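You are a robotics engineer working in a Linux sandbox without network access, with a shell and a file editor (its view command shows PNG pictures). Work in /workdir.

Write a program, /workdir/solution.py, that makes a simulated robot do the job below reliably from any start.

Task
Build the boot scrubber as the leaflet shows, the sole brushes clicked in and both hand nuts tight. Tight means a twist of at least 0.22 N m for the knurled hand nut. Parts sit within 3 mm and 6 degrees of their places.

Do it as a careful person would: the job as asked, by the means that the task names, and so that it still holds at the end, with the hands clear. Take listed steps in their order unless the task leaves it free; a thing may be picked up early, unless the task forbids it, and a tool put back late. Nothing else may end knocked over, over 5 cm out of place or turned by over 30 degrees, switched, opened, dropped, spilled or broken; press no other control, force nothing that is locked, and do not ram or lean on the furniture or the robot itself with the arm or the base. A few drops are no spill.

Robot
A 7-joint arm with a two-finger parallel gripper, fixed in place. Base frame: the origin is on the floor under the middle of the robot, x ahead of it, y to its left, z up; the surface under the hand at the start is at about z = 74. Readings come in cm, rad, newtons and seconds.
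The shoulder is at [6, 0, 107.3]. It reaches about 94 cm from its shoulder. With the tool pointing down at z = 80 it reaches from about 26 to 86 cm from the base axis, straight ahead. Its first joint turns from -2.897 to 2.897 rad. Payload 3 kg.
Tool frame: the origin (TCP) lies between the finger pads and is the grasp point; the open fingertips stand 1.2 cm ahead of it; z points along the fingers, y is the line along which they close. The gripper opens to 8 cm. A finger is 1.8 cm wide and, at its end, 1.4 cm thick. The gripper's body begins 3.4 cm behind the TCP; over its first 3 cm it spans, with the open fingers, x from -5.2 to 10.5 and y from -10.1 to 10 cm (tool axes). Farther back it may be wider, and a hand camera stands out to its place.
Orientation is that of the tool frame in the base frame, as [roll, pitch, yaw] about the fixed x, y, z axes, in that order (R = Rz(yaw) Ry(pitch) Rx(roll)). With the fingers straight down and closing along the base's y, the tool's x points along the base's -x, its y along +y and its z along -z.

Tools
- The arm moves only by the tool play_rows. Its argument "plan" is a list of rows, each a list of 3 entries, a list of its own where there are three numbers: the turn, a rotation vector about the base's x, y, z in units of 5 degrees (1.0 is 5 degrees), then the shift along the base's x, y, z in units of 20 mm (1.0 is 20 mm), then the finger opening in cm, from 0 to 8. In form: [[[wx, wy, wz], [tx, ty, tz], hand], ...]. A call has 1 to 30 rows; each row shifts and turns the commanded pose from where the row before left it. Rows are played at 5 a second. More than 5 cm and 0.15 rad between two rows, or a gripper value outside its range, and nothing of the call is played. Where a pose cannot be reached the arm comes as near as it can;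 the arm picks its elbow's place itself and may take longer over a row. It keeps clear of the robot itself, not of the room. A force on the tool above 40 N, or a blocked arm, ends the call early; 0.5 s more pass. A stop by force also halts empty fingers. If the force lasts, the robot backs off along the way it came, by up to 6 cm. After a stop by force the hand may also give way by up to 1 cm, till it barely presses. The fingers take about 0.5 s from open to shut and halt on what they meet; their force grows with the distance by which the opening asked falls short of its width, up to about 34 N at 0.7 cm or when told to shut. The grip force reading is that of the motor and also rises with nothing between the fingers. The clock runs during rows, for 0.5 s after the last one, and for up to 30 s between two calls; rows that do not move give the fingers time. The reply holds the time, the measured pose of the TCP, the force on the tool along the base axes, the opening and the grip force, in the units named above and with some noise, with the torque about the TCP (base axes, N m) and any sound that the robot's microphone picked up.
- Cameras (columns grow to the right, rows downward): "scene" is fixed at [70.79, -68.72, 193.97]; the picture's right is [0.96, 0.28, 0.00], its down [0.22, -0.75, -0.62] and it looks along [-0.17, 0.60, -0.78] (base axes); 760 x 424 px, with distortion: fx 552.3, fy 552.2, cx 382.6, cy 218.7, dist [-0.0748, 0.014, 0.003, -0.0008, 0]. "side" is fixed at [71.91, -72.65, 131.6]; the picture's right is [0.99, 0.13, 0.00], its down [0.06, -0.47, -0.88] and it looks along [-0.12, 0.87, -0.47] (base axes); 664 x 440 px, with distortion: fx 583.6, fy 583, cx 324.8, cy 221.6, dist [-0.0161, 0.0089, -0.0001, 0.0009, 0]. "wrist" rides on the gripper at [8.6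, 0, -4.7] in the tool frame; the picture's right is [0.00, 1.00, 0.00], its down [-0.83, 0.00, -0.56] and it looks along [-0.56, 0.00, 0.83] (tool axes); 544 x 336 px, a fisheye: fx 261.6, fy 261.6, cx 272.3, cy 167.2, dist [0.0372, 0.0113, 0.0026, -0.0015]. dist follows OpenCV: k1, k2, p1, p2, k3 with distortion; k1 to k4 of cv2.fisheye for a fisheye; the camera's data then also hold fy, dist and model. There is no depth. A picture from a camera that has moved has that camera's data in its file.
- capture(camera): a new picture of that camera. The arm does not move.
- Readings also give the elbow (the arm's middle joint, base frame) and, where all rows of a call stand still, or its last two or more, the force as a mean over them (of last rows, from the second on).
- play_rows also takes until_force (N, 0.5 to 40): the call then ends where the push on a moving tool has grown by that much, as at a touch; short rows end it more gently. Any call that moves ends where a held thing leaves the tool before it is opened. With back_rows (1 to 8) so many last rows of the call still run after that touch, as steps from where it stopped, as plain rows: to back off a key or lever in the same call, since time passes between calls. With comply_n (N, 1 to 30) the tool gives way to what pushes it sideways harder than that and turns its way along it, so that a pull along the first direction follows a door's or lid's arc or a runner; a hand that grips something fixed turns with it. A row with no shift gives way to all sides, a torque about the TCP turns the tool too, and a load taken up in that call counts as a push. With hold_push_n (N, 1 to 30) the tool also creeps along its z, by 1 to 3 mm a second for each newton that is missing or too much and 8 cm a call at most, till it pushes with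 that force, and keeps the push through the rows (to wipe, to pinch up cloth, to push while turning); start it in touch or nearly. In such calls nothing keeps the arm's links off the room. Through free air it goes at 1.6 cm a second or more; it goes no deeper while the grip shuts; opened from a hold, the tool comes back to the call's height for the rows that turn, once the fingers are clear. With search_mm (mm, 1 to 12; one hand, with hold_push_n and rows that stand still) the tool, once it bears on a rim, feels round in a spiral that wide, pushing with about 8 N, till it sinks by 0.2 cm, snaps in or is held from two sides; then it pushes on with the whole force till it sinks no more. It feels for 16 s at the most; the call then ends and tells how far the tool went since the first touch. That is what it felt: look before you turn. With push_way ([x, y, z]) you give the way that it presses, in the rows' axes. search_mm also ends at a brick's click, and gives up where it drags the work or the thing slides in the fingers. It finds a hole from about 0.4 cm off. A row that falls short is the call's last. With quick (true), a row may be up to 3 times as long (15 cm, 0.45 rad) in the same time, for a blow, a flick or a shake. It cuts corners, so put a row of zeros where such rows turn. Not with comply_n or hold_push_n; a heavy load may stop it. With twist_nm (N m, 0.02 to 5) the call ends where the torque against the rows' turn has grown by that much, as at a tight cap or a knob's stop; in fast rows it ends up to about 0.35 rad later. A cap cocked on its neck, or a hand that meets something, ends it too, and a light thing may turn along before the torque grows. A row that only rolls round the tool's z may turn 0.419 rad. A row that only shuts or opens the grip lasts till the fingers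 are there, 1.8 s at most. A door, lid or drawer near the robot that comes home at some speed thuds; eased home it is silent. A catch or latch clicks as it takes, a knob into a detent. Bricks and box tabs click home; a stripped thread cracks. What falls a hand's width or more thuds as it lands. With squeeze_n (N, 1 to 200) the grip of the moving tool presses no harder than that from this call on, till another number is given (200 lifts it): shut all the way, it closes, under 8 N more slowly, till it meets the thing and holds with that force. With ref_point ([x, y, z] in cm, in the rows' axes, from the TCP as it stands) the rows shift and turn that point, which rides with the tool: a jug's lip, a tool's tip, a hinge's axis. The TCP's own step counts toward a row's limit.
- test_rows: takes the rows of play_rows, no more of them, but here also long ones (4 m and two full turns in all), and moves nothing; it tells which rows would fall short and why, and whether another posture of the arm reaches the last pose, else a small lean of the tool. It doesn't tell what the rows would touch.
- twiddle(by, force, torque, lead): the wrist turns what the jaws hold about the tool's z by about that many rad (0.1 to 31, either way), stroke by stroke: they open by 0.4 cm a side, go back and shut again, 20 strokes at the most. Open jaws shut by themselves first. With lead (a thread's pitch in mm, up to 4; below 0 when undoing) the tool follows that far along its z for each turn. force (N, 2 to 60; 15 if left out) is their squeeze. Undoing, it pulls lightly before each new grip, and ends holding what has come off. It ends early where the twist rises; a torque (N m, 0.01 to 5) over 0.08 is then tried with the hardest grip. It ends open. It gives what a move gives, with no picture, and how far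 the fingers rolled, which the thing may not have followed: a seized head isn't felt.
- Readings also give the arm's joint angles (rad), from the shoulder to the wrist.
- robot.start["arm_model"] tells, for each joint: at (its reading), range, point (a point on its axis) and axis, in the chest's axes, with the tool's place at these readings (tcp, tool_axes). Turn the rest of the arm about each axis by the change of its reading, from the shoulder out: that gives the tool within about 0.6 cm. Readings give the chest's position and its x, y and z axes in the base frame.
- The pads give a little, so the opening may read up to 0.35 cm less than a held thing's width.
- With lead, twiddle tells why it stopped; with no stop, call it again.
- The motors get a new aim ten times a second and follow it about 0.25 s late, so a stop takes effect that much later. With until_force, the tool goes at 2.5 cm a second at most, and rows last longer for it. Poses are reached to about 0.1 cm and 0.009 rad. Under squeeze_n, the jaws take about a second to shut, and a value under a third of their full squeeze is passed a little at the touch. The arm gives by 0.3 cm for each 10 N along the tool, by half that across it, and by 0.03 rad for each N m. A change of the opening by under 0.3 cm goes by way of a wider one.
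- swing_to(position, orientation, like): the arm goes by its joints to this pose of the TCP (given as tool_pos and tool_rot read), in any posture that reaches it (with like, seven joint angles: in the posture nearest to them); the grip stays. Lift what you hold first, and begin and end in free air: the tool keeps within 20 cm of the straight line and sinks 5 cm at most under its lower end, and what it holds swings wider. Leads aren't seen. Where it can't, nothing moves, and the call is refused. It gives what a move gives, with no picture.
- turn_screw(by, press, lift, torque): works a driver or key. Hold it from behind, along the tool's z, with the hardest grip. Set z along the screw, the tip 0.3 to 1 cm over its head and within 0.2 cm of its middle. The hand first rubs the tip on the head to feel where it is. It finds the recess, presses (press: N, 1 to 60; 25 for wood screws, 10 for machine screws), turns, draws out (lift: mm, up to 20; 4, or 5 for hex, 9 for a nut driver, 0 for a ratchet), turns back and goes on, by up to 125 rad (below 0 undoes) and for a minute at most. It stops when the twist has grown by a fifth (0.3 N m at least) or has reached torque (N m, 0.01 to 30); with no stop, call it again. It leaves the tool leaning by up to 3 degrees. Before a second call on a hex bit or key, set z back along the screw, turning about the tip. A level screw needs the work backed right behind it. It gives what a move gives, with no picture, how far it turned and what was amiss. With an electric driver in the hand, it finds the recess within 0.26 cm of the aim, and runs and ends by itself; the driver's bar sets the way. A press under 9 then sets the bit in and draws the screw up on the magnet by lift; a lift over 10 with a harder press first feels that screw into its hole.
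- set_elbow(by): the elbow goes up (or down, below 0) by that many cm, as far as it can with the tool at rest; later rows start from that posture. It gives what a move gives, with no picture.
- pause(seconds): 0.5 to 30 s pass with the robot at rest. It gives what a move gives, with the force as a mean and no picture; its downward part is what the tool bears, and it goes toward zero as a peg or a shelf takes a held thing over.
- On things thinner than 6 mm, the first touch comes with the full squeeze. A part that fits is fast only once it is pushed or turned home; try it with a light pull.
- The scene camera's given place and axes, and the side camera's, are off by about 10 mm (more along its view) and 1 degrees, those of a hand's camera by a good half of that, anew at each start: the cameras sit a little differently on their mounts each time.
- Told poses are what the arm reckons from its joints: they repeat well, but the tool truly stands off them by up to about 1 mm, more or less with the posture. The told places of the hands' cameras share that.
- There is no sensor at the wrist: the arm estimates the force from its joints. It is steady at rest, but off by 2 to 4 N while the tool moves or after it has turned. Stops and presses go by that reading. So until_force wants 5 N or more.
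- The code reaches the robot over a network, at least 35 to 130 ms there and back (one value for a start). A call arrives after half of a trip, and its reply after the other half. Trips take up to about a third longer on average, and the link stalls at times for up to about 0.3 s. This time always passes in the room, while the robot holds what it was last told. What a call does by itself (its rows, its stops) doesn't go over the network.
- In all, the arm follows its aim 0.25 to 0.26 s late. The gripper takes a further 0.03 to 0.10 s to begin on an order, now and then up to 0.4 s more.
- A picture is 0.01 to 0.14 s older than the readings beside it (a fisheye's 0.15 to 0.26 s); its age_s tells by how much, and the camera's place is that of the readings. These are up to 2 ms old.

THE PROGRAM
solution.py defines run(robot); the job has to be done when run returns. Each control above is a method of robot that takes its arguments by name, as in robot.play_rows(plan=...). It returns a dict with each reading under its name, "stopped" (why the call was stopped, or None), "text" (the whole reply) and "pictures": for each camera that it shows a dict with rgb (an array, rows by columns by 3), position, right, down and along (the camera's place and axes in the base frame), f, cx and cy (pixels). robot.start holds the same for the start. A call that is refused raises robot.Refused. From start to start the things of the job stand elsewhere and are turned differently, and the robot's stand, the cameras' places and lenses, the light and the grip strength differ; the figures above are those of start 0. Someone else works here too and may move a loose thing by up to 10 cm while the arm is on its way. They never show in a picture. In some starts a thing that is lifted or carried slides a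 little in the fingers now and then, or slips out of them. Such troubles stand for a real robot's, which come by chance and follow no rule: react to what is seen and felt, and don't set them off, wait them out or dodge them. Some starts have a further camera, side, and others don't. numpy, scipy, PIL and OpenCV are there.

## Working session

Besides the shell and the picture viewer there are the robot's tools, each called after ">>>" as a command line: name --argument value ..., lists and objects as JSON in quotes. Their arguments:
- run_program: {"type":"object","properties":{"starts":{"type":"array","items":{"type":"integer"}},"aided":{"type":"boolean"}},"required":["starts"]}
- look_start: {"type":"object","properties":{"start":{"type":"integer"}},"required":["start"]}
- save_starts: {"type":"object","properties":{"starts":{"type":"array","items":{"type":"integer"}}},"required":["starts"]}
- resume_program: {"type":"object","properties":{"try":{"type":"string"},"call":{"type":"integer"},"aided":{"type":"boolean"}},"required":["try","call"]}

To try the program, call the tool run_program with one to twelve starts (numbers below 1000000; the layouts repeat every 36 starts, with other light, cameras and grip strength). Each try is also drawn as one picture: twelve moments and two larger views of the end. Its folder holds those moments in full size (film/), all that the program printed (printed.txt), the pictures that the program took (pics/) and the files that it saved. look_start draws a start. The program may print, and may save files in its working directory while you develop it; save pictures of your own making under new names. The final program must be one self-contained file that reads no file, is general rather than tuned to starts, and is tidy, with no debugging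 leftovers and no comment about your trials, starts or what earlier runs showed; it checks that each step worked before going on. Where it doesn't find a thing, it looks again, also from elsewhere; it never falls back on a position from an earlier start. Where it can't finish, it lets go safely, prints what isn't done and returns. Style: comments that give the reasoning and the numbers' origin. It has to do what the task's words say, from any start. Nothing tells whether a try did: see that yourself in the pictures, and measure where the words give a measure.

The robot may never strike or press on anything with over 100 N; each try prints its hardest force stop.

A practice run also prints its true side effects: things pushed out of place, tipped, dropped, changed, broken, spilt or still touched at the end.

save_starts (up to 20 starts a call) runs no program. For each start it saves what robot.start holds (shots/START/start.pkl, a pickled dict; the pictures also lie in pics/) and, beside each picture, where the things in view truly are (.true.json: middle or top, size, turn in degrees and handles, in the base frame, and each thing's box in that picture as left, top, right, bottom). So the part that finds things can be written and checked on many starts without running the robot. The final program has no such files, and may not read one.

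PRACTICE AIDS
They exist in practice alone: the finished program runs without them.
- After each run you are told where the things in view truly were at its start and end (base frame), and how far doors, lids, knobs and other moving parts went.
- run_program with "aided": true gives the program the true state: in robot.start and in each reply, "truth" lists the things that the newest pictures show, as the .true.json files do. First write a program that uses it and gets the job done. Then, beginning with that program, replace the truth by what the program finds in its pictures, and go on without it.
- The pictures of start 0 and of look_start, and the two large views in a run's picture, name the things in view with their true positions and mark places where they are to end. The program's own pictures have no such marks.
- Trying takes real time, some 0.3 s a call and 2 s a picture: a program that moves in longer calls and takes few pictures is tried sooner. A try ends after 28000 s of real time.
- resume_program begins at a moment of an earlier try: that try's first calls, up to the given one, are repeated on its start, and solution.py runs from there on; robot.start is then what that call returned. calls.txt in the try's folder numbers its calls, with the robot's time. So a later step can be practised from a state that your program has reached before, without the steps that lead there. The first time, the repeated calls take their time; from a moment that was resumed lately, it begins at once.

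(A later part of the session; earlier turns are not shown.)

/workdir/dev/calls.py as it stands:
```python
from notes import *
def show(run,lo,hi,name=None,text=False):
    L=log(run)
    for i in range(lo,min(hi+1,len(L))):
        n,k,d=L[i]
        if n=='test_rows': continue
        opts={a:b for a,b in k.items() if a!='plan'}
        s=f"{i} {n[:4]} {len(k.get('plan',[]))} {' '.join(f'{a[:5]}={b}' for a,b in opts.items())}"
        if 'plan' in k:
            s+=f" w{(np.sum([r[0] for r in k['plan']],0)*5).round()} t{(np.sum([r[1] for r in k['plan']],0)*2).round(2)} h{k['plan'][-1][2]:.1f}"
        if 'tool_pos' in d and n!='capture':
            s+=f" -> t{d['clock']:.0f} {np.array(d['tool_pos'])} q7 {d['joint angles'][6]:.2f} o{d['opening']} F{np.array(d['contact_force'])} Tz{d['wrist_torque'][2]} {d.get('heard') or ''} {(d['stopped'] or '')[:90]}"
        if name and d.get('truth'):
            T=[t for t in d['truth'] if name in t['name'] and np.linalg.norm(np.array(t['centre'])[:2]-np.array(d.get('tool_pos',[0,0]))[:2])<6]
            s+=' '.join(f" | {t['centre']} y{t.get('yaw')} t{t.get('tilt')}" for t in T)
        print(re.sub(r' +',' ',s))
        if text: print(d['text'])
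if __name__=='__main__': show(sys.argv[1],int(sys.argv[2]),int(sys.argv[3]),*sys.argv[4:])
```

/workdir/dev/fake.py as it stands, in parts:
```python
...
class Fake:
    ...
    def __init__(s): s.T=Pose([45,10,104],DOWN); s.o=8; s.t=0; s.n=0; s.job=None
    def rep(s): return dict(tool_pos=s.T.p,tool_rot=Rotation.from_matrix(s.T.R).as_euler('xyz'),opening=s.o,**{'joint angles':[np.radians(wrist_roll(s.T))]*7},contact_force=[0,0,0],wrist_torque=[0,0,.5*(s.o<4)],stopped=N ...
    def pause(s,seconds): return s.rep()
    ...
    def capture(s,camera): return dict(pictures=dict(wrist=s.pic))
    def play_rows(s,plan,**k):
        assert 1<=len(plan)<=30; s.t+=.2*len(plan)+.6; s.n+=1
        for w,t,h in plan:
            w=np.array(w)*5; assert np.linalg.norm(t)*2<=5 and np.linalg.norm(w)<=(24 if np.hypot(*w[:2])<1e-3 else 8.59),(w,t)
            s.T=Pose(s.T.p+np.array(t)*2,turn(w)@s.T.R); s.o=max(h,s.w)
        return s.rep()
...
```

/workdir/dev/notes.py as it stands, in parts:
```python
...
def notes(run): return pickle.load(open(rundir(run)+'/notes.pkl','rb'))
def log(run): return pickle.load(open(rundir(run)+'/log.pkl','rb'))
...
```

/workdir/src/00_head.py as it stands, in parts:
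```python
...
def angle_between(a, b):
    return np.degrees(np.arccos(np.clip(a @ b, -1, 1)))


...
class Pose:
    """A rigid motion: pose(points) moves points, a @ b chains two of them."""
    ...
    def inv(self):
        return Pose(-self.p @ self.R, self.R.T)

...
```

>>> run_program --starts '[45,59,63,48,46,61,69,60,47,36]' --aided true

```text
start 45: the program ran to its end; ended at 286 s after 195 calls; force stops 3, the hardest at 40 N; side effects: none; picture: runs/014_start45/film.png
truly, at the start (base frame, cm): spacer sleeve middle [58.4, -6.1, 75.0], turned 83.0 degrees; bristle ring middle [32.1, 55.2, 75.8], turned 20.0 degrees; bristle ring middle [25.3, 49.1, 75.8], turned -59.0 degrees; bristle ring middle [19.4, 35.4, 75.6], turned 78.0 degrees; spacer sleeve middle [70.5, 0.1, 75.6], turned 106.0 degrees; bristle ring middle [33.2, 38.7, 75.8], turned 95.0 degrees; bristle ring middle [43.4, 56.7, 75.8], turned -147.0 degrees; bristle ring middle [27.8, 27.7, 75.6], turned -66.0 degrees; mud bar middle [64.3, -3.5, 76.8], turned -45.0 degrees; sole brush middle [86.5, 15.3, 76.3], turned 160.0 degrees; sole brush middle [95.1, 6.0, 75.9], turned -136.0 degrees; sole brush middle [73.3, 20.1, 76.5], turned -144.0 degrees; sole brush middle [78.8, 5.0, 76.5], turned -56.0 degrees; knurled hand nut middle [62.7, 4.7, 75.6], turned 40.0 degrees; knurled hand nut middle [79.9, -8.4, 75.0], turned 130.0 degrees
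truly, at the end (base frame, cm): spacer sleeve middle [58.4, -6.1, 75.0], turned 83.0 degrees; bristle ring middle [32.1, 55.2, 75.8], turned 21.0 degrees; bristle ring middle [25.3, 49.1, 75.8], turned -59.0 degrees; bristle ring middle [19.4, 35.4, 75.6], turned 78.0 degrees; spacer sleeve middle [70.5, 0.1, 75.6], turned 106.0 degrees; bristle ring middle [33.2, 38.8, 75.8], turned 95.0 degrees; bristle ring middle [43.4, 56.7, 75.8], turned -147.0 degrees; bristle ring middle [27.8, 27.7, 75.6], turned -66.0 degrees; mud bar middle [64.4, -3.5, 76.8], turned -45.0 degrees; sole brush middle [53.9, 24.2, 77.3], turned 135.0 degrees; sole brush middle [69.6, 13.3, 76.5], turned 150.0 degrees; sole brush middle [62.0, 32.3, 77.3], turned -45.0 degrees; sole brush middle [57.9, 28.2, 77.3], turned -45.0 degrees; knurled hand nut middle [62.7, 4.7, 75.6], turned 40.0 degrees; knurled hand nut middle [79.9, -8.4, 75.0], turned 130.0 degrees; boot scrubber plate middle [54.1, 24.4, 80.3], turned -45.0 degrees
Trouble with a sole brush: it did not click in.
Trouble with a sole brush: the hand would have no room at its place.
Trouble with a sole brush: it is not where it was seen.
Trouble with a sole brush: it did not find its way in.
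Trouble with a sole brush: the arm stopped on its way (stopped in row 9: the force on the tool passed its limit at 40 N (the readings are from after the stop); the commanded pose is now the measured one).
Trouble with a sole brush: the arm stopped on its way (stopped in row 9: the force on the tool passed its limit at 40 N (the readings are from after the stop); the commanded pose is now the measured one).
Trouble with a sole brush: the arm stopped on its way (stopped in row 9: the force on the tool passed its limit at 40 N (the readings are from after the stop); the commanded pose is now the measured one).
Stopped: a sole brush could not be fitted. Not fitted: sole brush, sole brush, spacer sleeve, spacer sleeve, red ring, red ring, blue ring, blue ring, yellow ring, yellow ring, hand nut, hand nut, mud bar.
real 295 cpu 19

start 59: the program ran to its end; ended at 458 s after 336 calls; force stops 0; side effects: none; picture: runs/014_start59/film.png
truly, at the start (base frame, cm): spacer sleeve middle [72.3, 32.1, 75.6], turned -46.0 degrees; bristle ring middle [32.0, 49.6, 75.8], turned 97.0 degrees; bristle ring middle [39.7, 57.3, 75.8], turned -155.0 degrees; bristle ring middle [15.3, 51.5, 75.8], turned 180.0 degrees; spacer sleeve middle [77.4, 33.7, 75.0], turned 112.0 degrees; bristle ring middle [37.7, 70.6, 75.6], turned -176.0 degrees; bristle ring middle [21.8, 69.1, 75.2], turned -12.0 degrees; bristle ring middle [23.3, 37.7, 75.5], turned -162.0 degrees; mud bar middle [60.8, 7.1, 76.8], turned -45.0 degrees; sole brush middle [81.9, 15.8, 76.5], turned 102.0 degrees; sole brush middle [88.3, 26.7, 75.9], turned -66.0 degrees; sole brush middle [45.2, 15.1, 75.9], turned -44.0 degrees; sole brush middle [77.4, 8.3, 76.5], turned -65.0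 degrees; knurled hand nut middle [68.6, 21.8, 75.6], turned -131.0 degrees; knurled hand nut middle [55.2, 16.1, 75.6], turned -13.0 degrees; boot scrubber plate middle [50.6, 35.0, 80.3], turned -45.0 degrees
truly, at the end (base frame, cm): spacer sleeve middle [72.3, 32.1, 75.6], turned -46.0 degrees; bristle ring middle [32.0, 49.6, 75.8], turned 97.0 degrees; bristle ring middle [39.7, 57.3, 75.8], turned -155.0 degrees; bristle ring middle [15.3, 51.5, 75.8], turned 180.0 degrees; spacer sleeve middle [77.4, 33.7, 75.0], turned 112.0 degrees; bristle ring middle [37.7, 70.6, 75.6], turned -176.0 degrees; bristle ring middle [21.8, 69.1, 75.2], turned -12.0 degrees; bristle ring middle [23.3, 37.7, 75.5], turned -162.0 degrees; mud bar middle [60.8, 7.1, 76.8], turned -45.0 degrees; sole brush middle [70.8, 28.7, 76.8], turned -51.0 degrees; sole brush middle [50.3, 34.8, 77.3], turned -45.0 degrees; sole brush middle [58.4, 42.9, 77.3], turned -45.0 degrees; sole brush middle [54.4, 38.8, 77.3], turned -45.0 degrees; knurled hand nut middle [68.6, 21.8, 75.6], turned -131.0 degrees; knurled hand nut middle [55.2, 16.1, 75.6], turned -13.0 degrees; boot scrubber plate middle [50.6, 35.0, 80.3], turned -45.0 degrees
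Trouble with a sole brush: the arm stopped on its way (stopped in row 11: the held thing left the tool; the commanded pose is now the measured one).
Trouble with a sole brush: it could only be reached askew.
Trouble with a sole brush: none is to be seen.
Trouble with a sole brush: none is to be seen.
Trouble with a sole brush: none is to be seen.
Trouble with a sole brush: none is to be seen.
Trouble with a sole brush: none is to be seen.
Trouble with a sole brush: none is to be seen.
Trouble with a sole brush: none is to be seen.
Stopped: a sole brush could not be fitted. Not fitted: sole brush, spacer sleeve, spacer sleeve, red ring, red ring, blue ring, blue ring, yellow ring, yellow ring, hand nut, hand nut, mud bar.
real 432 cpu 53

start 63: the program ran to its end; ended at 860 s after 535 calls; force stops 0; side effects: none; picture: runs/014_start63/film.png
truly, at the start (base frame, cm): spacer sleeve middle [64.4, 2.3, 75.0], turned -95.0 degrees; bristle ring middle [30.0, 54.9, 75.5], turned -71.0 degrees; bristle ring middle [53.6, 32.3, 75.8], turned 90.0 degrees; bristle ring middle [42.0, 57.9, 75.2], turned 52.0 degrees; spacer sleeve middle [42.3, -9.1, 75.6], turned 50.0 degrees; bristle ring middle [64.2, 37.1, 75.2], turned -10.0 degrees; bristle ring middle [47.1, 46.6, 75.8], turned 62.0 degrees; bristle ring middle [31.4, 42.0, 75.8], turned -108.0 degrees; mud bar middle [33.0, -13.0, 76.8], turned -90.0 degrees; sole brush middle [59.6, -18.5, 76.5], turned -86.0 degrees; sole brush middle [51.5, -20.8, 76.5], turned -118.0 degrees; sole brush middle [40.1, -28.2, 75.9], turned 4.0 degrees; sole brush middle [38.9, -18.0, 76.5], turned -90.0 degrees; knurled hand nut middle [61.9, -8.5, 75.6], turned -143.0 degrees; knurled hand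 nut middle [27.1, -8.7, 75.0], turned -93.0 degrees; boot scrubber plate middle [45.5, 14.0, 80.3], turned -90.0 degrees
truly, at the end (base frame, cm): spacer sleeve middle [48.0, 22.8, 76.4], turned -71.0 degrees; bristle ring middle [48.0, 5.2, 78.6], turned -132.0 degrees; bristle ring middle [48.0, 22.8, 81.0], turned 96.0 degrees; bristle ring middle [48.0, 5.2, 83.3], turned 12.0 degrees; spacer sleeve middle [48.0, 5.2, 76.4], turned 79.0 degrees; bristle ring middle [48.0, 22.8, 78.6], turned -12.0 degrees; bristle ring middle [48.0, 5.3, 81.0], turned 28.0 degrees; bristle ring middle [48.0, 22.8, 83.3], turned -141.0 degrees; mud bar middle [34.0, 14.0, 77.6], turned -90.0 degrees; sole brush middle [56.6, 14.0, 77.3], turned -90.0 degrees; sole brush middle [50.9, 14.0, 77.3], turned -90.0 degrees; sole brush middle [45.2, 14.0, 77.3], turned 90.0 degrees; sole brush middle [39.5, 14.0, 77.3], turned -90.0 degrees; knurled hand nut middle [48.0, 22.8, 85.6], turned -150.0 degrees; knurled hand nut middle [48.0, 5.2, 85.6], turned -132.0 degrees; boot scrubber plate middle [45.5, 14.0, 80.3], turned -90.0 degrees
Trouble with a sole brush: it did not find its way in.
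Trouble with a sole brush: the arm stopped on its way (stopped in row 7: the held thing left the tool; the commanded pose is now the measured one).
Trouble with a sole brush: the hand would have no room at its place.
Trouble with a blue ring: the arm stopped on its way (stopped in row 5: the held thing left the tool; the commanded pose is now the measured one).
Trouble with a blue ring: the arm stopped on its way (stopped in row 10: the held thing left the tool; the commanded pose is now the measured one).
The boot scrubber is built.
real 1055 cpu 57

start 48: the program ran to its end; ended at 790 s after 546 calls; force stops 1, the hardest at 40 N; side effects: none; picture: runs/014_start48/film.png
truly, at the start (base frame, cm): spacer sleeve middle [65.4, -4.1, 75.0], turned -86.0 degrees; bristle ring middle [45.1, 26.7, 75.8], turned 31.0 degrees; bristle ring middle [56.1, 12.4, 75.8], turned 54.0 degrees; bristle ring middle [29.4, 26.5, 75.6], turned 105.0 degrees; spacer sleeve middle [79.1, -37.5, 75.0], turned -26.0 degrees; bristle ring middle [41.9, 12.2, 75.8], turned -168.0 degrees; bristle ring middle [56.6, 22.0, 75.8], turned -41.0 degrees; bristle ring middle [28.5, 6.9, 75.6], turned 36.0 degrees; mud bar middle [33.0, -38.0, 76.8], turned -90.0 degrees; sole brush middle [58.4, -49.2, 76.5], turned 104.0 degrees; sole brush middle [47.5, -47.5, 76.5], turned -12.0 degrees; sole brush middle [30.1, -47.5, 76.5], turned -176.0 degrees; sole brush middle [38.9, -43.0, 76.5], turned -90.0 degrees; knurled hand nut middle [57.5, -36.1, 75.6], turned -101.0 degrees; knurled hand nut middle [30.9, -26.8, 75.6], turned 107.0 degrees; boot scrubber plate middle [45.5, -11.0, 80.3], turned -90.0 degrees
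truly, at the end (base frame, cm): spacer sleeve middle [48.0, -2.0, 76.4], turned -72.0 degrees; bristle ring middle [48.0, -2.1, 78.6], turned -14.0 degrees; bristle ring middle [48.0, -2.0, 81.0], turned 29.0 degrees; bristle ring middle [48.0, -2.0, 83.3], turned 14.0 degrees; spacer sleeve middle [48.1, -19.6, 76.4], turned 11.0 degrees; bristle ring middle [48.1, -19.7, 78.6], turned 139.0 degrees; bristle ring middle [48.1, -19.6, 81.0], turned -95.0 degrees; bristle ring middle [48.0, -19.6, 83.3], turned 13.0 degrees; mud bar middle [34.0, -10.8, 77.6], turned -90.0 degrees; sole brush middle [50.9, -10.8, 77.3], turned 90.0 degrees; sole brush middle [56.6, -10.8, 77.3], turned 90.0 degrees; sole brush middle [45.2, -10.9, 77.3], turned -90.0 degrees; sole brush middle [39.5, -10.9, 77.3], turned -90.0 degrees; knurled hand nut middle [48.0, -2.0, 85.6], turned -105.0 degrees; knurled hand nut middle [48.0, -19.6, 85.6], turned 95.0 degrees; boot scrubber plate middle [45.5, -10.8, 80.3], turned -90.0 degrees
Trouble with a spacer sleeve: it could only be reached askew.
The boot scrubber is built.
real 1097 cpu 49

start 46: the program ran to its end; ended at 444 s after 302 calls; force stops 0; side effects: none; picture: runs/014_start46/film.png
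truly, at the start (base frame, cm): spacer sleeve middle [63.2, 35.6, 75.0], turned 26.0 degrees; bristle ring middle [28.6, 40.7, 75.8], turned 138.0 degrees; bristle ring middle [19.5, 27.7, 75.5], turned 140.0 degrees; bristle ring middle [40.1, 45.3, 75.8], turned 148.0 degrees; spacer sleeve middle [94.0, 6.8, 75.0], turned -11.0 degrees; bristle ring middle [39.0, 34.4, 75.8], turned -64.0 degrees; bristle ring middle [50.3, 55.9, 75.2], turned 141.0 degrees; bristle ring middle [30.4, 53.0, 75.8], turned 169.0 degrees; mud bar middle [60.8, -7.1, 76.8], turned -45.0 degrees; sole brush middle [82.3, -0.1, 76.5], turned -63.0 degrees; sole brush middle [89.1, 16.7, 75.9], turned -116.0 degrees; sole brush middle [76.0, -7.0, 76.5], turned 138.0 degrees; sole brush middle [73.2, 11.2, 76.5], turned 23.0 degrees; knurled hand nut middle [72.4, -15.5, 75.0], turned -3.0 degrees; knurled hand nut middle [57.1, 3.8, 75.6], turned 110.0 degrees; boot scrubber plate middle [50.6, 20.9, 80.3], turned -45.0 degrees
truly, at the end (base frame, cm): spacer sleeve middle [63.2, 35.6, 75.0], turned 26.0 degrees; bristle ring middle [28.6, 40.7, 75.8], turned 138.0 degrees; bristle ring middle [19.5, 27.7, 75.5], turned 140.0 degrees; bristle ring middle [40.1, 45.3, 75.8], turned 148.0 degrees; spacer sleeve middle [94.0, 6.8, 75.0], turned -11.0 degrees; bristle ring middle [39.0, 34.4, 75.8], turned -64.0 degrees; bristle ring middle [50.3, 55.9, 75.2], turned 141.0 degrees; bristle ring middle [30.4, 53.0, 75.8], turned 169.0 degrees; mud bar middle [60.8, -7.1, 76.8], turned -45.0 degrees; sole brush middle [54.4, 24.7, 77.3], turned -45.0 degrees; sole brush middle [46.3, 16.6, 77.3], turned -45.0 degrees; sole brush middle [50.4, 20.7, 77.3], turned 135.0 degrees; sole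 brush middle [58.4, 28.7, 77.3], turned -45.0 degrees; knurled hand nut middle [72.4, -15.5, 75.0], turned -3.0 degrees; knurled hand nut middle [57.1, 3.8, 75.6], turned 110.0 degrees; leaflet middle [76.5, 42.9, 87.3], turned -48.0 degrees
Trouble with a sole brush: it did not find its way in.
Trouble with a sole brush: the hand would have no room at its place.
Trouble with a sole brush: it did not click in.
Trouble with a sole brush: the fingers closed to 3.5 cm.
Trouble with a sole brush: none is to be seen.
Trouble with a sole brush: none is to be seen.
Trouble with a sole brush: none is to be seen.
Trouble with a sole brush: none is to be seen.
Stopped: a sole brush could not be fitted. Not fitted: sole brush, spacer sleeve, spacer sleeve, red ring, red ring, blue ring, blue ring, yellow ring, yellow ring, hand nut, hand nut, mud bar.
real 429 cpu 63

start 61: the program ran to its end; ended at 267 s after 165 calls; force stops 6, the hardest at 40 N; side effects: none; picture: runs/014_start61/film.png
truly, at the start (base frame, cm): spacer sleeve middle [80.8, 8.9, 75.6], turned 125.0 degrees; bristle ring middle [52.1, 59.3, 75.2], turned -130.0 degrees; bristle ring middle [21.4, 35.5, 75.8], turned -134.0 degrees; bristle ring middle [22.2, 57.2, 75.2], turned 58.0 degrees; spacer sleeve middle [93.6, 6.9, 75.0], turned 148.0 degrees; bristle ring middle [37.0, 44.9, 75.8], turned 148.0 degrees; bristle ring middle [39.4, 61.2, 75.7], turned 50.0 degrees; bristle ring middle [16.1, 49.5, 75.2], turned -44.0 degrees; mud bar middle [64.3, -3.5, 76.8], turned -45.0 degrees; sole brush middle [88.7, 13.6, 76.3], turned -25.0 degrees; sole brush middle [54.4, 2.3, 76.5], turned -128.0 degrees; sole brush middle [84.8, 2.9, 76.5], turned -134.0 degrees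; sole brush middle [73.0, 2.0, 76.5], turned 96.0 degrees; knurled hand nut middle [69.7, 36.9, 75.0], turned -39.0 degrees; knurled hand nut middle [65.8, 7.8, 75.6], turned -144.0 degrees; boot scrubber plate middle [54.1, 24.4, 80.3], turned -45.0 degrees
truly, at the end (base frame, cm): spacer sleeve middle [80.8, 8.9, 75.6], turned 125.0 degrees; bristle ring middle [52.1, 59.3, 75.2], turned -130.0 degrees; bristle ring middle [21.4, 35.5, 75.8], turned -135.0 degrees; bristle ring middle [22.2, 57.2, 75.2], turned 58.0 degrees; spacer sleeve middle [93.6, 6.9, 75.0], turned 148.0 degrees; bristle ring middle [37.0, 44.9, 75.8], turned 148.0 degrees; bristle ring middle [39.4, 61.2, 75.7], turned 50.0 degrees; bristle ring middle [16.1, 49.5, 75.2], turned -44.0 degrees; mud bar middle [64.4, -3.5, 76.8], turned -45.0 degrees; sole brush middle [35.6, 32.9, 76.5], turned -60.0 degrees; sole brush middle [61.9, 32.2, 77.3], turned -45.0 degrees; sole brush middle [53.9, 24.2, 77.3], turned -45.0 degrees; sole brush middle [57.9, 28.2, 77.3], turned 135.0 degrees; knurled hand nut middle [69.7, 36.9, 75.0], turned -39.0 degrees; knurled hand nut middle [65.8, 7.9, 75.6], turned -144.0 degrees; boot scrubber plate middle [54.1, 24.4, 80.3], turned -45.0 degrees
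Trouble with a sole brush: it is not to be seen in its place.
Trouble with a sole brush: the hand would have no room at its place.
Trouble with a sole brush: the arm stopped on its way (stopped in row 9: the force on the tool passed its limit at 40 N (the readings are from after the stop); the commanded pose is now the measured one).
Trouble with a sole brush: the arm stopped on its way (stopped in row 9: the force on the tool passed its limit at 40 N (the readings are from after the stop); the commanded pose is now the measured one).
Trouble with a sole brush: the arm stopped on its way (stopped in row 9: the force on the tool passed its limit at 40 N (the readings are from after the stop); the commanded pose is now the measured one).
Trouble with a sole brush: the arm stopped on its way (stopped in row 9: the force on the tool passed its limit at 40 N (the readings are from after the stop); the commanded pose is now the measured one).
Trouble with a sole brush: the arm stopped on its way (stopped in row 9: the force on the tool passed its limit at 40 N (the readings are from after the stop); the commanded pose is now the measured one).
Stopped: a sole brush could not be fitted. Not fitted: sole brush, sole brush, spacer sleeve, spacer sleeve, red ring, red ring, blue ring, blue ring, yellow ring, yellow ring, hand nut, hand nut, mud bar.
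real 277 cpu 39

start 69: the program ran to its end; ended at 950 s after 674 calls; force stops 0; side effects: none; picture: runs/014_start69/film.png
truly, at the start (base frame, cm): spacer sleeve middle [61.2, 1.3, 75.0], turned -82.0 degrees; bristle ring middle [46.3, 70.2, 75.2], turned 127.0 degrees; bristle ring middle [26.7, 60.3, 75.7], turned -6.0 degrees; bristle ring middle [19.9, 45.2, 75.8], turned 179.0 degrees; spacer sleeve middle [92.6, 11.4, 75.0], turned -30.0 degrees; bristle ring middle [35.2, 51.5, 75.8], turned 69.0 degrees; bristle ring middle [40.4, 45.3, 75.8], turned -136.0 degrees; bristle ring middle [29.6, 37.5, 75.8], turned 154.0 degrees; mud bar middle [64.3, 3.5, 76.8], turned -45.0 degrees; sole brush middle [74.2, 37.9, 75.9], turned 136.0 degrees; sole brush middle [86.8, 19.9, 76.5], turned -47.0 degrees; sole brush middle [78.5, 1.1, 76.5], turned 137.0 degrees; sole brush middle [69.8, 21.8, 76.5], turned -103.0 degrees; knurled hand nut middle [37.4, 22.4, 75.0], turned 57.0 degrees; knurled hand nut middle [68.4, 8.8, 75.6], turned 86.0 degrees; boot scrubber plate middle [54.1, 31.5, 80.3], turned -45.0 degrees
truly, at the end (base frame, cm): spacer sleeve middle [49.5, 39.5, 76.4], turned -37.0 degrees; bristle ring middle [61.9, 27.0, 78.6], turned 86.0 degrees; bristle ring middle [61.9, 27.1, 81.0], turned -78.0 degrees; bristle ring middle [61.9, 27.1, 83.3], turned 115.0 degrees; spacer sleeve middle [61.9, 27.1, 76.4], turned -49.0 degrees; bristle ring middle [49.5, 39.6, 78.6], turned 41.0 degrees; bristle ring middle [49.5, 39.6, 81.0], turned -167.0 degrees; bristle ring middle [49.5, 39.5, 83.3], turned 124.0 degrees; mud bar middle [45.8, 23.4, 77.6], turned -45.0 degrees; sole brush middle [49.7, 27.3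, 77.3], turned 135.0 degrees; sole brush middle [53.7, 31.3, 77.3], turned -45.0 degrees; sole brush middle [61.8, 39.4, 77.3], turned 135.0 degrees; sole brush middle [57.8, 35.3, 77.3], turned -45.0 degrees; knurled hand nut middle [49.5, 39.5, 85.6], turned 4.0 degrees; knurled hand nut middle [61.9, 27.1, 85.6], turned 38.0 degrees; boot scrubber plate middle [53.9, 31.5, 80.3], turned -45.0 degrees
Trouble with a sole brush: the hand would have no room at its place.
Trouble with a sole brush: it could only be reached askew.
The boot scrubber is built.
real 1451 cpu 59

start 60: the program ran to its end; ended at 769 s after 510 calls; force stops 0; side effects: none; picture: runs/014_start60/film.png
truly, at the start (base frame, cm): spacer sleeve middle [78.3, 16.1, 75.6], turned 4.0 degrees; bristle ring middle [28.0, 46.8, 75.8], turned -139.0 degrees; bristle ring middle [39.0, 52.7, 75.8], turned -137.0 degrees; bristle ring middle [21.0, 39.8, 75.8], turned 89.0 degrees; spacer sleeve middle [73.5, -12.0, 75.5], turned -101.0 degrees; bristle ring middle [35.9, 42.2, 75.8], turned 143.0 degrees; bristle ring middle [54.3, 62.7, 75.2], turned 51.0 degrees; bristle ring middle [27.5, 30.6, 75.8], turned 90.0 degrees; mud bar middle [64.3, -3.5, 76.8], turned -45.0 degrees; sole brush middle [86.7, 18.0, 76.2], turned 163.0 degrees; sole brush middle [91.4, 10.8, 76.3], turned -144.0 degrees; sole brush middle [73.5, 6.6, 76.5], turned -134.0 degrees; sole brush middle [72.1, -2.9, 76.5], turned -45.0 degrees; knurled hand nut middle [91.5, 2.4, 75.0], turned 49.0 degrees; knurled hand nut middle [68.2, -16.0, 75.0], turned -125.0 degrees; boot scrubber plate middle [54.1, 24.4, 80.3], turned -45.0 degrees
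truly, at the end (base frame, cm): spacer sleeve middle [49.7, 32.4, 76.4], turned 21.0 degrees; bristle ring middle [62.1, 19.8, 78.6], turned 157.0 degrees; bristle ring middle [49.7, 32.4, 81.0], turned -173.0 degrees; bristle ring middle [62.0, 19.8, 83.3], turned 46.0 degrees; spacer sleeve middle [62.1, 19.8, 76.4], turned -72.0 degrees; bristle ring middle [49.7, 32.4, 78.6], turned 119.0 degrees; bristle ring middle [62.1, 19.9, 81.0], turned 8.0 degrees; bristle ring middle [49.7, 32.4, 83.3], turned 67.0 degrees; mud bar middle [46.0, 16.2, 77.6], turned -45.0 degrees; sole brush middle [53.9, 24.1, 77.3], turned 135.0 degrees; sole brush middle [49.8, 20.1, 77.3], turned -45.0 degrees; sole brush middle [62.0, 32.1, 77.3], turned -45.0 degrees; sole brush middle [58.0, 28.1, 77.3], turned -46.0 degrees; knurled hand nut middle [62.1, 19.8, 85.6], turned 34.0 degrees; knurled hand nut middle [49.7, 32.4, 85.6], turned -90.0 degrees; boot scrubber plate middle [54.1, 24.3, 80.3], turned -45.0 degrees
Trouble with a sole brush: the hand would have no room at its place.
Trouble with a sole brush: the hand would have no room at its place.
The boot scrubber is built.
real 990 cpu 44

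start 47: the program ran to its end; ended at 314 s after 172 calls; force stops 2, the hardest at 40 N; side effects: none; picture: runs/014_start47/film.png
truly, at the start (base frame, cm): spacer sleeve middle [38.1, -42.0, 75.6], turned 178.0 degrees; bristle ring middle [27.8, 10.8, 75.5], turned 16.0 degrees; bristle ring middle [55.2, 8.8, 75.8], turned -102.0 degrees; bristle ring middle [44.6, 10.1, 75.8], turned -159.0 degrees; spacer sleeve middle [58.3, -41.7, 75.6], turned 179.0 degrees; bristle ring middle [31.6, 32.1, 75.2], turned 2.0 degrees; bristle ring middle [57.2, 22.2, 75.8], turned 57.0 degrees; bristle ring middle [27.9, 19.8, 75.5], turned 94.0 degrees; mud bar middle [33.0, -38.0, 76.8], turned -90.0 degrees; sole brush middle [60.8, -52.4, 75.9], turned 0.0 degrees; sole brush middle [47.3, -37.5, 76.5], turned 169.0 degrees; sole brush middle [67.6, -33.8, 75.9], turned 72.0 degrees; sole brush middle [48.0, -46.3, 76.5], turned 170.0 degrees; knurled hand nut middle [63.1, -8.6, 75.0], turned 17.0 degrees; knurled hand nut middle [49.7, -28.3, 75.6], turned -58.0 degrees
truly, at the end (base frame, cm): spacer sleeve middle [38.1, -42.0, 75.6], turned 178.0 degrees; bristle ring middle [27.8, 10.8, 75.5], turned 16.0 degrees; bristle ring middle [55.2, 8.8, 75.8], turned -102.0 degrees; bristle ring middle [44.6, 10.1, 75.8], turned -159.0 degrees; spacer sleeve middle [58.3, -41.7, 75.6], turned 179.0 degrees; bristle ring middle [31.6, 32.1, 75.2], turned 2.0 degrees; bristle ring middle [57.2, 22.2, 75.8], turned 57.0 degrees; bristle ring middle [27.9, 19.8, 75.5], turned 94.0 degrees; mud bar middle [33.0, -38.0, 76.8], turned -90.0 degrees; sole brush middle [44.3, 21.9, 76.5], turned 90.0 degrees; sole brush middle [56.6, -11.0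, 77.3], turned 90.0 degrees; sole brush middle [67.6, -33.8, 75.9], turned 72.0 degrees; sole brush middle [50.9, -11.0, 77.3], turned -90.0 degrees; knurled hand nut middle [63.1, -8.6, 75.0], turned 17.0 degrees; knurled hand nut middle [49.7, -28.3, 75.6], turned -58.0 degrees; boot scrubber plate middle [45.5, -11.0, 80.3], turned -90.0 degrees
Trouble with a sole brush: it did not click in.
Trouble with a sole brush: the arm stopped on its way (stopped in row 9: the force on the tool passed its limit at 40 N (the readings are from after the stop); the commanded pose is now the measured one).
Trouble with a sole brush: the hand would have no room at its place.
Trouble with a sole brush: the arm stopped on its way (stopped in row 9: the force on the tool passed its limit at 40 N (the readings are from after the stop); the commanded pose is now the measured one).
Trouble with a sole brush: the hand would have no room at its place.
Trouble with a sole brush: the hand would have no room at its place.
Trouble with a sole brush: the hand would have no room at its place.
Stopped: a sole brush could not be fitted. Not fitted: sole brush, sole brush, sole brush, spacer sleeve, spacer sleeve, red ring, red ring, blue ring, blue ring, yellow ring, yellow ring, hand nut, hand nut, mud bar.
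real 338 cpu 77

start 36: the program ran to its end; ended at 742 s after 466 calls; force stops 0; side effects: none; picture: runs/014_start36/film.png
truly, at the start (base frame, cm): spacer sleeve middle [63.6, -3.6, 75.6], turned 172.0 degrees; bristle ring middle [30.4, 41.0, 75.8], turned -45.0 degrees; bristle ring middle [49.5, 42.4, 75.8], turned 50.0 degrees; bristle ring middle [19.9, 34.3, 75.8], turned -79.0 degrees; spacer sleeve middle [90.4, 3.3, 75.4], turned 84.0 degrees; bristle ring middle [40.9, 37.2, 75.8], turned -68.0 degrees; bristle ring middle [56.6, 55.6, 75.2], turned 152.0 degrees; bristle ring middle [37.5, 47.2, 75.8], turned -161.0 degrees; mud bar middle [64.3, -10.6, 76.8], turned -45.0 degrees; sole brush middle [79.7, 17.7, 75.9], turned 133.0 degrees; sole brush middle [80.8, -1.2, 76.5], turned -45.0 degrees; sole brush middle [57.0, -9.2, 75.9], turned 134.0 degrees; sole brush middle [72.1, -10.0, 76.5], turned -45.0 degrees; knurled hand nut middle [69.9, 26.3, 75.0], turned -108.0 degrees; knurled hand nut middle [83.0, -11.7, 75.0], turned -95.0 degrees; boot scrubber plate middle [54.1, 17.3, 80.3], turned -45.0 degrees
truly, at the end (base frame, cm): spacer sleeve middle [49.7, 25.3, 76.4], turned -156.0 degrees; bristle ring middle [62.1, 12.9, 78.6], turned -106.0 degrees; bristle ring middle [49.6, 25.3, 81.0], turned 30.0 degrees; bristle ring middle [49.7, 25.3, 83.3], turned -120.0 degrees; spacer sleeve middle [62.1, 12.8, 76.4], turned 10.0 degrees; bristle ring middle [49.7, 25.4, 78.6], turned -96.0 degrees; bristle ring middle [62.1, 12.8, 81.0], turned 113.0 degrees; bristle ring middle [62.1, 12.9, 83.3], turned 141.0 degrees; mud bar middle [46.0, 9.2, 77.6], turned -45.0 degrees; sole brush middle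 [49.9, 13.1, 77.3], turned 135.0 degrees; sole brush middle [62.0, 25.2, 77.3], turned -45.0 degrees; sole brush middle [53.9, 17.1, 77.3], turned 135.0 degrees; sole brush middle [57.9, 21.1, 77.3], turned -45.0 degrees; knurled hand nut middle [49.7, 25.3, 85.6], turned -143.0 degrees; knurled hand nut middle [62.1, 12.8, 85.6], turned -96.0 degrees; boot scrubber plate middle [54.1, 17.3, 80.3], turned -45.0 degrees
Trouble with a sole brush: it is not where it was seen.
Trouble with a sole brush: it could only be reached askew.
The boot scrubber is built.
real 1006 cpu 102
```

```bash
cd /workdir/dev && cat > slips.py <<'E'
from notes import *
T=lambda d:Pose(d['tool_pos'],Rotation.from_euler('xyz',d['tool_rot']).as_matrix())
for run in sys.argv[1:]:
    L=log(run); prev=None; out=[]
    for i,(n,k,d) in enumerate(L):
        if n!='play_rows': continue
        if k['plan'][-1][2]>0 : prev=None; continue
        tool=T(d); C=[t for t in d.get('truth') or [] if 'plate' not in t['name']]
        if not C: continue
        if prev: C=[t for t in C if t['name']==prev[1]['name']] or C
        t=min(C,key=lambda t:np.linalg.norm(t['centre']-tool.p)); c=tool.inv(t['centre'])
        if 'left the tool' in (d['stopped'] or ''): out.append(f"{i} OUT {t['name'][-6:]} z{tool.p[2]:.0f} ->{t['centre']} t{t['tilt']} {d.get('heard')}"); prev=None; continue
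        if np.linalg.norm(c)>5: continue
        lean=angle_between(tool.axis,-Z)
        if prev and (np.linalg.norm(c-prev[0])>.25 or abs(t['tilt']-prev[1]['tilt'])>3+angle_between(tool.R[2],prev[2])): out.append(f"{i} {t['name'][-6:]} {prev[0].round(1)}>{c.round(1)} t{prev[1]['tilt']}>{t['tilt']} {'F' if 'until_force' in k else 'S' if 'search_mm' in k else ''}")
        prev=(c,t,tool.R[2])
    print(run,re.sub(r' +',' ','; '.join(out)))
E
python3 slips.py 014_start{45,59,63,48,46,61,69,60,47,36} 013_start{3,9,12,15,23,27}
```

```text
014_start45 145 brush [-0.1 0. 0.1]>[-0.1 0.1 -0.7] t0>0 ; 171 brush [ 0.1 -0. 0.2]>[ 0.2 0. -0.8] t0>0 ; 181 brush [ 0.1 -0. -0.9]>[ 0.1 -0.1 -1.3] t0>1 
014_start59 60 OUT brush z91 ->[58.4, 42.9, 77.3] t0 None
014_start63 39 brush [ 0.1 -0.2 0.2]>[ 0.1 -0. 2.6] t0>0 ; 86 brush [ 0.1 -0.1 0.1]>[ 0.1 -0.1 0.4] t0>0 ; 106 OUT brush z88 ->[38.9, -18.0, 76.5] t0 None; 255 OUT e ring z82 ->[46.7, 46.9, 75.8] t0 None; 272 OUT e ring z91 ->[48.0, 22.8, 81.0] t0 thud
014_start48 325 nd nut [-0. -0. 0.8]>[0.2 0. 0.8] t0>0 
014_start46 41 brush [-0.1 0.1 0.2]>[0. 0. 0.4] t0>0 ; 62 brush [-0.1 -0. 0.2]>[-0.1 -0. 0.7] t0>1 
014_start61 131 brush [-0. -0. 0.2]>[-0. -0. -0.3] t0>0 ; 141 brush [-0.1 -0.1 -0.3]>[-0. 0. -0.7] t0>0 ; 142 brush [-0. 0. -0.7]>[-0.1 -0. -0.3] t0>1 ; 146 brush [-0. -0. -0.3]>[-0.1 -0. -0.8] t0>0 
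014_start69 
014_start60 
014_start47 95 brush [-0.1 0.1 0.7]>[-0.1 0. 0.2] t6>0 ; 99 brush [-0.1 0.1 0.2]>[0. 0.1 0.7] t0>1 ; 119 brush [0.2 0.1 0.2]>[ 0.1 0.1 -0.8] t0>0 
014_start36 360 nd nut [ 0. -0.1 0.5]>[ 0. -0.1 0.6] t5>0 F
013_start3 303 nd nut [0.3 0. 0.9]>[-0.3 -0. 0.9] t0>0 ; 453 nd nut [-0.2 -0.5 -0.8]>[ 0.4 -0.5 -0.7] t2>2 ; 457 nd nut [ 0.8 -0. -0.7]>[ 1.1 -0.1 -0.7] t0>0 ; 467 nd nut [ 0.6 -0.1 -0.7]>[ 1.1 0. -0.7] t0>0 ; 471 nd nut [ 1.1 0. -0.7]>[-0.1 -0. 1.4] t0>0 ; 537 nd nut [-0. -0. 1.1]>[-0.3 0.1 1.1] t0>0 ; 551 nd nut [-0.1 -0.1 1. ]>[-0.4 0. 1. ] t0>0 ; 565 nd nut [-0.2 0. 1. ]>[-0.4 0.1 0.9] t0>0 ; 569 nd nut [-0.1 -0. 1. ]>[-0.4 0. 0.9] t0>0 
013_start9 39 brush [0.2 0. 0.2]>[0.2 0.1 0.5] t0>1 
013_start12 404 nd nut [-0.2 0. 0.8]>[ 0.3 -0. 0.7] t0>0 ; 408 nd nut [-0.4 0. 0.7]>[0.1 0.1 0.7] t0>0 ; 422 nd nut [-0.1 0. 0.8]>[-0.4 0. 0.7] t0>0 ; 436 nd nut [-0.1 0. 0.7]>[-0.3 0.1 0.7] t0>0 ; 523 nd nut [-0.2 0. -0.8]>[ 0. 0.2 -1. ] t0>0 ; 527 nd nut [-0.3 0.2 -0.9]>[-0. -0. -1.] t0>0 ; 537 nd nut [ 0. 0.2 -1. ]>[-0.1 -0.1 -1. ] t0>0 ; 551 nd nut [-0.1 -0. 1. ]>[-0.2 -0.2 -1. ] t0>0 ; 555 nd nut [-0.1 0.2 -1. ]>[-0.3 0.1 1. ] t0>0 ; 565 nd nut [-0.1 -0. 1. ]>[ 0.3 -0. 0.8] t0>0 ; 583 nd nut [-0.1 0.1 0.8]>[-0.3 0. 0.8] t0>0 
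013_start15 400 nd nut [-0. -0.1 0.7]>[-0.3 0.1 0.7] t0>0 ; 530 nd nut [-0.2 0.4 -0.8]>[ 0.2 0.3 -0.9] t0>0 ; 544 nd nut [-0.5 0.5 -0.8]>[ 0.2 0.6 -0.9] t0>0 ; 554 nd nut [-0.5 0.5 -0.8]>[-0.4 -0.2 -1. ] t0>0 ; 558 nd nut [-0.1 -0. 1. ]>[ 0. 0.5 -1. ] t0>0 ; 582 nd nut [-0. 0. 1.]>[0.3 0. 1. ] t0>0 ; 586 nd nut [ 0. -0.1 0.8]>[-0.4 -0. 0.8] t0>0 ; 596 nd nut [ 0. -0.1 0.9]>[-0.2 -0. 0.8] t0>0 ; 600 nd nut [ 0.1 -0. 0.8]>[-0.2 -0. 0.8] t0>0 ; 610 nd nut [ 0. -0. 0.9]>[0.9 0. 0.7] t0>0 
013_start23 
013_start27 
```

```bash
cd /workdir/dev && sed -i "s/f\" -> t{d\['clock'\]:.0f} {np.array(d\['tool_pos'\])} q7 {d\['joint angles'\]\[6\]:.2f} o{d\['opening'\]} F{np.array(d\['contact_force'\])} Tz{d\['wrist_torque'\]\[2\]} {d.get('heard') or ''} {(d\['stopped'\] or '')\[:90\]}\"/f\" >{np.round(d['tool_pos'],1)} o{d['opening']} F{np.round(d['contact_force']).astype(int)} {d.get('heard') or ''} {(d['stopped'] or '')[15:50]}\"/" calls.py && sed -i "s/ w{(np.sum(\[r\[0\] for r in k\['plan'\]\],0)\*5).round()} t{(np.sum(\[r\[1\] for r in k\['plan'\]\],0)\*2).round(2)}//" calls.py; python3 calls.py 014_start63 37 45 brush;  python3 notes.py 014_start63 held,lower,search,trouble 0 60; python3 calls.py 014_start45 143 147 brush; python3 notes.py 014_start45 held,lower,search,trouble,press,close 0 146; python3 - <<'E'
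from notes import *
L=log('014_start63'); print([d['text'][-420:] for n,k,d in L if 'search_mm' in k][0])
E
```

```text
37 play 8 until=8 h4.6 >[ 51.6 -21. 76.7] o4.59 F[0 1 0] | [51.5, -20.8, 76.5] y-118.0 t0
38 play 2 squee=200 h0.0 >[ 51.6 -21. 76.7] o2.91 F[1 1 0] | [51.5, -20.8, 76.5] y-118.0 t0
39 play 5 h0.0 >[ 51.6 -20.9 81.7] o2.49 F[-1 -1 -3] | [51.6, -20.8, 79.1] y-118.0 t0
41 play 13 h0.0 >[56.7 13.8 92.6] o2.49 F[-1 1 -1] | [56.6, 14.0, 89.9] y-90.0 t0
42 capt 0 camer=wrist
43 play 9 h0.0 >[56.6 13.8 80.4] o2.49 F[3 2 0] | [56.5, 14.0, 77.7] y-90.0 t0
44 play 2 h0.0 >[56.6 13.8 80.4] o2.49 F[4 1 2] | [56.5, 14.0, 77.7] y-90.0 t1
45 play 4 until=7 h0.0 >[56.7 13.9 79.9] o2.49 F[7 2 0] snap 3: the force on the tool changed by | [56.6, 14.0, 77.3] y-90.0 t0
43 held brush 0.36 [-0. 0.24 -1.01][0. 0. 0.]
46 lower 0.25 True [0.21 0.03 1.45] [ 6.6 1.5 -0.3]
47 search [0.2 0.02 1.45] [6.6 1.2 6.3]
47 trouble sole brush it did not find its way in
143 play 15 h0.0 >[53.7 24.3 92.5] o2.93 F[2 0 4] | [53.9, 24.2, 77.3] y135.0 t0 | [53.8, 24.3, 92.4] y136.0 t0 | [57.9, 28.2, 77.3] y-45.0 t0
144 capt 0 camer=wrist
145 play 8 h0.0 >[53.7 24.3 80.4] o2.95 F[-2 -2 21] | [53.9, 24.2, 77.3] y135.0 t0 | [53.8, 24.3, 81.1] y135.0 t0 | [57.9, 28.2, 77.3] y-45.0 t0
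146 play 2 h0.0 >[53.7 24.3 80.2] o2.95 F[-2 -5 30] | [53.9, 24.2, 77.3] y135.0 t0 | [53.8, 24.4, 81.1] y135.0 t0 | [57.9, 28.2, 77.3] y-45.0 t0
147 play 4 until=7 h0.0 >[53.8 24.4 80.2] o2.96 F[ 1 -1 5] 3: the force on the tool changed by | [53.9, 24.2, 77.3] y135.0 t0 | [53.8, 24.4, 81.1] y135.0 t0 | [57.9, 28.2, 77.3] y-45.0 t0
36 close brush 0.82 [-0.05 0.05 -0. ][-0. -0. -0.1]
43 held brush 0.56 [-0. 0.02 -0.07][-0. -0. 0.]
46 lower 0.25 False [ 0.14 -0.09 0.3 ] [-1.7 -0.1 1.7]
50 press ['snap'] [0.04 0.03 0.05] [-0.1 0.8 1.5]
56 close brush 0.69 [-0.16 0.03 -0. ][-0. -0. 0.3]
63 held brush 0.49 [-0. 0.02 -0.44][-0. -0. 0.]
65 lower 0.25 False [0.06 0.03 0.29] [-0.8 1. -1.1]
69 press ['snap'] [0.01 0.09 0.06] [-1.5 -1. 1.4]
75 close brush 0.54 [ 0.28 -0.1 -0. ][0. 0. 0.7]
82 held brush 0.39 [-0.02 0.1 -0.05][ 0. -0. -0.]
85 lower 0.25 True [ 0.02 -0.08 0.64] [-1.9 -0.4 2.7]
86 search [-0.11 -0.06 0.19] [ 0.9 -0.1 -0.5]
90 press [] [0.06 0.01 0.07] [1.4 1.9 0.1]
93 press [] [0.07 0.08 0.07] [-2. -1.5 2.7]
96 press [] [0.04 0.04 0.08] [ 0.3 -1.3 0.9]
97 trouble sole brush it did not click in
109 close brush 0.68 [-0.01 0.06 -0. ][-0. 0. 3.7]
113 trouble sole brush the hand would have no room at its place
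128 close brush 0.00 [0. 0. 0.][-0. -0. 0.]
128 trouble sole brush it is not where it was seen
138 close brush 0.77 [-0.12 0.02 -0. ][-0. -0. 0.2]
145 held brush 0.50 [-0. 0.11 -0.48][0. 0. 0.]
 6.3]
mean force: [0.15, -0.38, 5.91]
wrist_torque: [0.15, 0.0, -0.14]
opening: 2.49
grasp_force: 37.9
joint angles: [0.248, 0.431, 0.016, 2.306, -0.002, 0.387, 1.834]
elbow: [26.01, 5.19, 132.59]
joints allow a turn about the tool's z of: [1.047, -6.283]
the tool went since the first touch: [-0.01, -0.01, 0.0]
chest position: [0.02, -0.0, 107.31]
chest axes: [[1.0, 0.0, -0.0001], [0.0, 1.0, 0.0], [0.0001, 0.0, 1.0]]
```

```bash
cd /workdir/dev && cat > u8.py <<'E'
from notes import *
for run in sys.argv[1:]:
    L=log(run); N=notes(run); print(run,'grip',max(d.get('grasp_force',0) for n,k,d in L), {d.get('heard') for n,k,d in L})
    print(' ',' '.join(f"{np.hypot(*n[2][:2]):.0f}" if n[0]=='stroke' else f"[{i}:{n[1]:.2f} {n[2]:.2f}]" for i,n in N if n[0] in('stroke','tighten')))
    for i,n in N:
        if n[0]=='tighten' and n[2]>=.32 and L[i+16][0]=='play_rows':
            print('  sweep',' '.join(f"{100*(L[j][2]['wrist_torque'][2]-L[i][2]['wrist_torque'][2]):.0f}" for j in range(i+1,i+17)),'yaw',[ [t['yaw'] for t in L[j][2]['truth'] if 'nut' in t['name'] and np.linalg.norm(np.subtract(t['centre'],L[j][2]['tool_pos']))<3] for j in (i,i+16)])
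    print('  40N',[i for i,(n,k,d) in enumerate(L) if 'limit' in (d.get('stopped') or '')])
E
python3 u8.py 014_start{63,48,69,60,36}
```

```text
014_start63 grip 38.9 {None, 'thud', 'snap', 'pop'}
  4 1 2 4 2 2 1 0 [401:0.52 0.40] 0 2 0 0 0 3 4 0 [496:0.56 0.54]
  sweep -26 16 -7 -4 63 59 43 33 13 18 9 -3 32 56 39 -12 yaw [[-145.0], [-150.0]]
  sweep 12 25 -7 76 75 61 64 33 34 17 9 62 86 55 47 0 yaw [[-127.0], [-132.0]]
  40N []
014_start48 grip 24.8 {None, 'snap'}
  1 0 3 0 1 4 1 1 [323:0.45 0.29] 3 [347:0.11 0.29] 4 [363:0.47 0.25] 3 [383:0.62 0.37] 5 1 0 0 1 1 0 3 [479:0.39 0.31] 2 [508:0.53 0.41]
  sweep -11 8 52 50 45 26 21 -5 15 17 52 38 40 45 37 13 yaw [[-104.0], [-105.0]]
  sweep 9 40 44 28 23 -5 46 45 38 31 25 13 -6 13 46 -6 yaw [[96.0], [95.0]]
  40N [106]
014_start69 grip 23.9 {None, 'thud', 'snap'}
  8 3 1 0 4 0 0 0 [346:0.31 0.28] 1 [376:-0.12 0.12] 2 [412:0.18 0.21] 2 [442:0.21 0.29] 2 [458:0.39 0.23] 1 2 [478:0.53 0.48] 0 1 2 1 3 2 1 1 [586:0.32 0.26] 2 [602:0.51 0.25] 1 [636:0.44 0.42]
  sweep -3 24 17 19 17 -1 17 40 42 29 13 13 14 -4 22 -22 yaw [[4.0], [4.0]]
  sweep 27 46 16 22 13 20 11 51 47 42 36 33 2 -13 1 -9 yaw [[39.0], [38.0]]
  40N []
014_start60 grip 26.7 {None, 'snap'}
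  5 2 0 3 1 0 1 1 [348:0.20 0.35] 3 3 1 2 1 2 0 1 [455:0.18 0.09] 2 [472:0.48 0.45]
  sweep -47 46 60 54 45 34 13 34 18 -11 17 65 32 41 38 -7 yaw [[-82.0], [-90.0]]
  sweep 35 65 48 31 36 35 36 8 40 64 45 24 26 12 7 15 yaw [[35.0], [34.0]]
  40N []
014_start36 grip 25.8 {None, 'snap'}
  0 2 1 4 1 2 1 1 [330:0.23 0.34] 3 3 2 0 1 1 4 2 [427:0.44 0.38]
  sweep 26 61 41 28 45 18 23 85 58 58 43 42 23 23 14 -2 yaw [[-138.0], [-143.0]]
  sweep 19 23 12 15 -8 8 31 50 39 42 8 11 5 -6 20 -6 yaw [[-93.0], [-96.0]]
  40N []
```

```bash
cd /workdir/dev && python3 calls.py 014_start48 103 109 brush; python3 - <<'E'
from notes import *
from calls import show
L=log('014_start69')
for i,(n,k,d) in enumerate(L):
    if d.get('heard')=='thud': show('014_start69',i-1,i,'sleeve')
for run,a,b,name in(('014_start59',58,70,'brush'),('014_start63',270,281,'ring')):
    L=log(run); seen=set()
    for i in range(a,b):
        d=L[i][2]
        new=[(tuple(t['centre']),t['tilt']) for t in d.get('truth') or [] if name in t['name']]; new=[x for x in new if x not in seen]; seen|=set(new)
        if new and i>a: print(i,d.get('tool_pos'),new)
for run in(45,59,63,48,46,61,69,60,47,36):
    print(run,' '.join(f"{n[3]:.2f}/{n[4][2]:.1f}" for i,n in notes(f'014_start{run}') if n[0]=='check'))
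E
```

```text
103 play 2 squee=200 h3.6 >[ 39.6 -14.3 78.3] o3.63 F[-2 2 2] | [39.5, -11.0, 77.4] y-90.0 t0
104 play 4 h3.6 >[ 39.6 -14.3 82.4] o3.63 F[ 0 0 -1] | [39.5, -11.0, 77.4] y-90.0 t0
105 play 4 h1.0 >[ 39.5 -11.2 81.5] o1.02 F[ 0 -1 1] | [45.2, -11.0, 77.3] y-90.0 t0 | [39.5, -11.0, 77.4] y-90.0 t0
106 play 8 until=14 h1.0 >[ 39.5 -11.2 80.5] o1.02 F[ 1 0 -1] snap 7: the force on the tool passed its | [45.2, -11.0, 77.3] y-90.0 t0 | [39.5, -11.0, 77.3] y-90.0 t0
107 play 2 h1.0 >[ 39.6 -11.2 81.5] o1.02 F[ 0 3 -3] | [45.2, -11.0, 77.3] y-90.0 t0 | [39.5, -11.0, 77.3] y-90.0 t0
108 play 7 h1.0 >[ 39.6 -11.3 89.9] o1.02 F[-1 1 0] | [45.2, -11.0, 77.3] y-90.0 t0 | [39.5, -11.0, 77.3] y-90.0 t0
109 capt 0 camer=wrist
158 play 13 until=7 h0.0 >[49.7 39.6 85.6] o2.54 F[0 0 0] 8: the force on the tool changed by | [49.7, 39.5, 85.2] y-35.0 t1
159 play 2 squee=200 h4.2 >[49.7 39.6 85.6] o4.15 F[0 0 1] thud | [49.6, 39.4, 76.4] y-37.0 t0
60 [57.87, 36.28, 90.85] [((70.8, 28.7, 76.8), 130)]
271 None [((46.6, 46.9, 80.8), 0)]
272 [47.52, 28.4, 91.13] [((46.5, 45.4, 75.8), 0)]
45 0.29/-0.0 0.31/0.2
59 0.54/0.1 0.38/0.1 0.35/0.1
63 0.46/0.1 0.36/0.3 0.35/0.0 0.40/-0.0 0.73/-0.0 0.75/0.0 0.79/0.1 0.81/0.0 0.78/0.1 0.82/0.0 0.74/-0.0 0.82/-0.1 0.93/-0.0 0.67/-0.0 0.94/-1.2 0.95/-0.1
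48 0.32/0.2 0.33/0.2 0.29/0.1 0.50/-0.1 0.73/-0.1 0.71/-0.0 0.82/-0.1 0.83/0.0 0.78/-0.1 0.80/-0.0 0.82/-0.1 0.88/-0.1 0.89/0.1 0.57/-0.1 0.96/-1.7 0.95/-0.2
46 0.44/0.2 0.37/0.3 0.43/0.0
61 0.37/-0.0 0.37/0.1 0.23/-0.0 0.26/0.3
69 0.53/0.1 0.46/0.3 0.30/0.0 0.39/0.1 0.73/-0.1 0.62/-0.2 0.80/-0.0 0.78/0.0 0.79/-0.1 0.79/0.0 0.83/-0.1 0.82/-0.1 0.93/0.0 0.60/0.0 0.89/-2.1 0.93/-0.1
60 0.23/0.1 0.60/0.5 0.40/0.5 0.45/0.0 0.30/0.0 0.77/0.1 0.70/0.2 0.79/0.1 0.81/0.1 0.81/0.1 0.77/0.1 0.79/-0.0 0.75/-0.0 0.92/0.1 0.67/0.0 0.95/-1.7 0.93/-0.1
47 0.35/-0.1
36 0.52/-0.1 0.53/-0.0 0.40/0.1 0.48/-0.0 0.76/-0.1 0.59/0.0 0.84/-0.0 0.81/0.1 0.82/-0.1 0.75/-0.0 0.79/-0.0 0.80/-0.1 0.92/-0.1 0.43/-0.1 0.97/-1.3 0.94/-0.1
```

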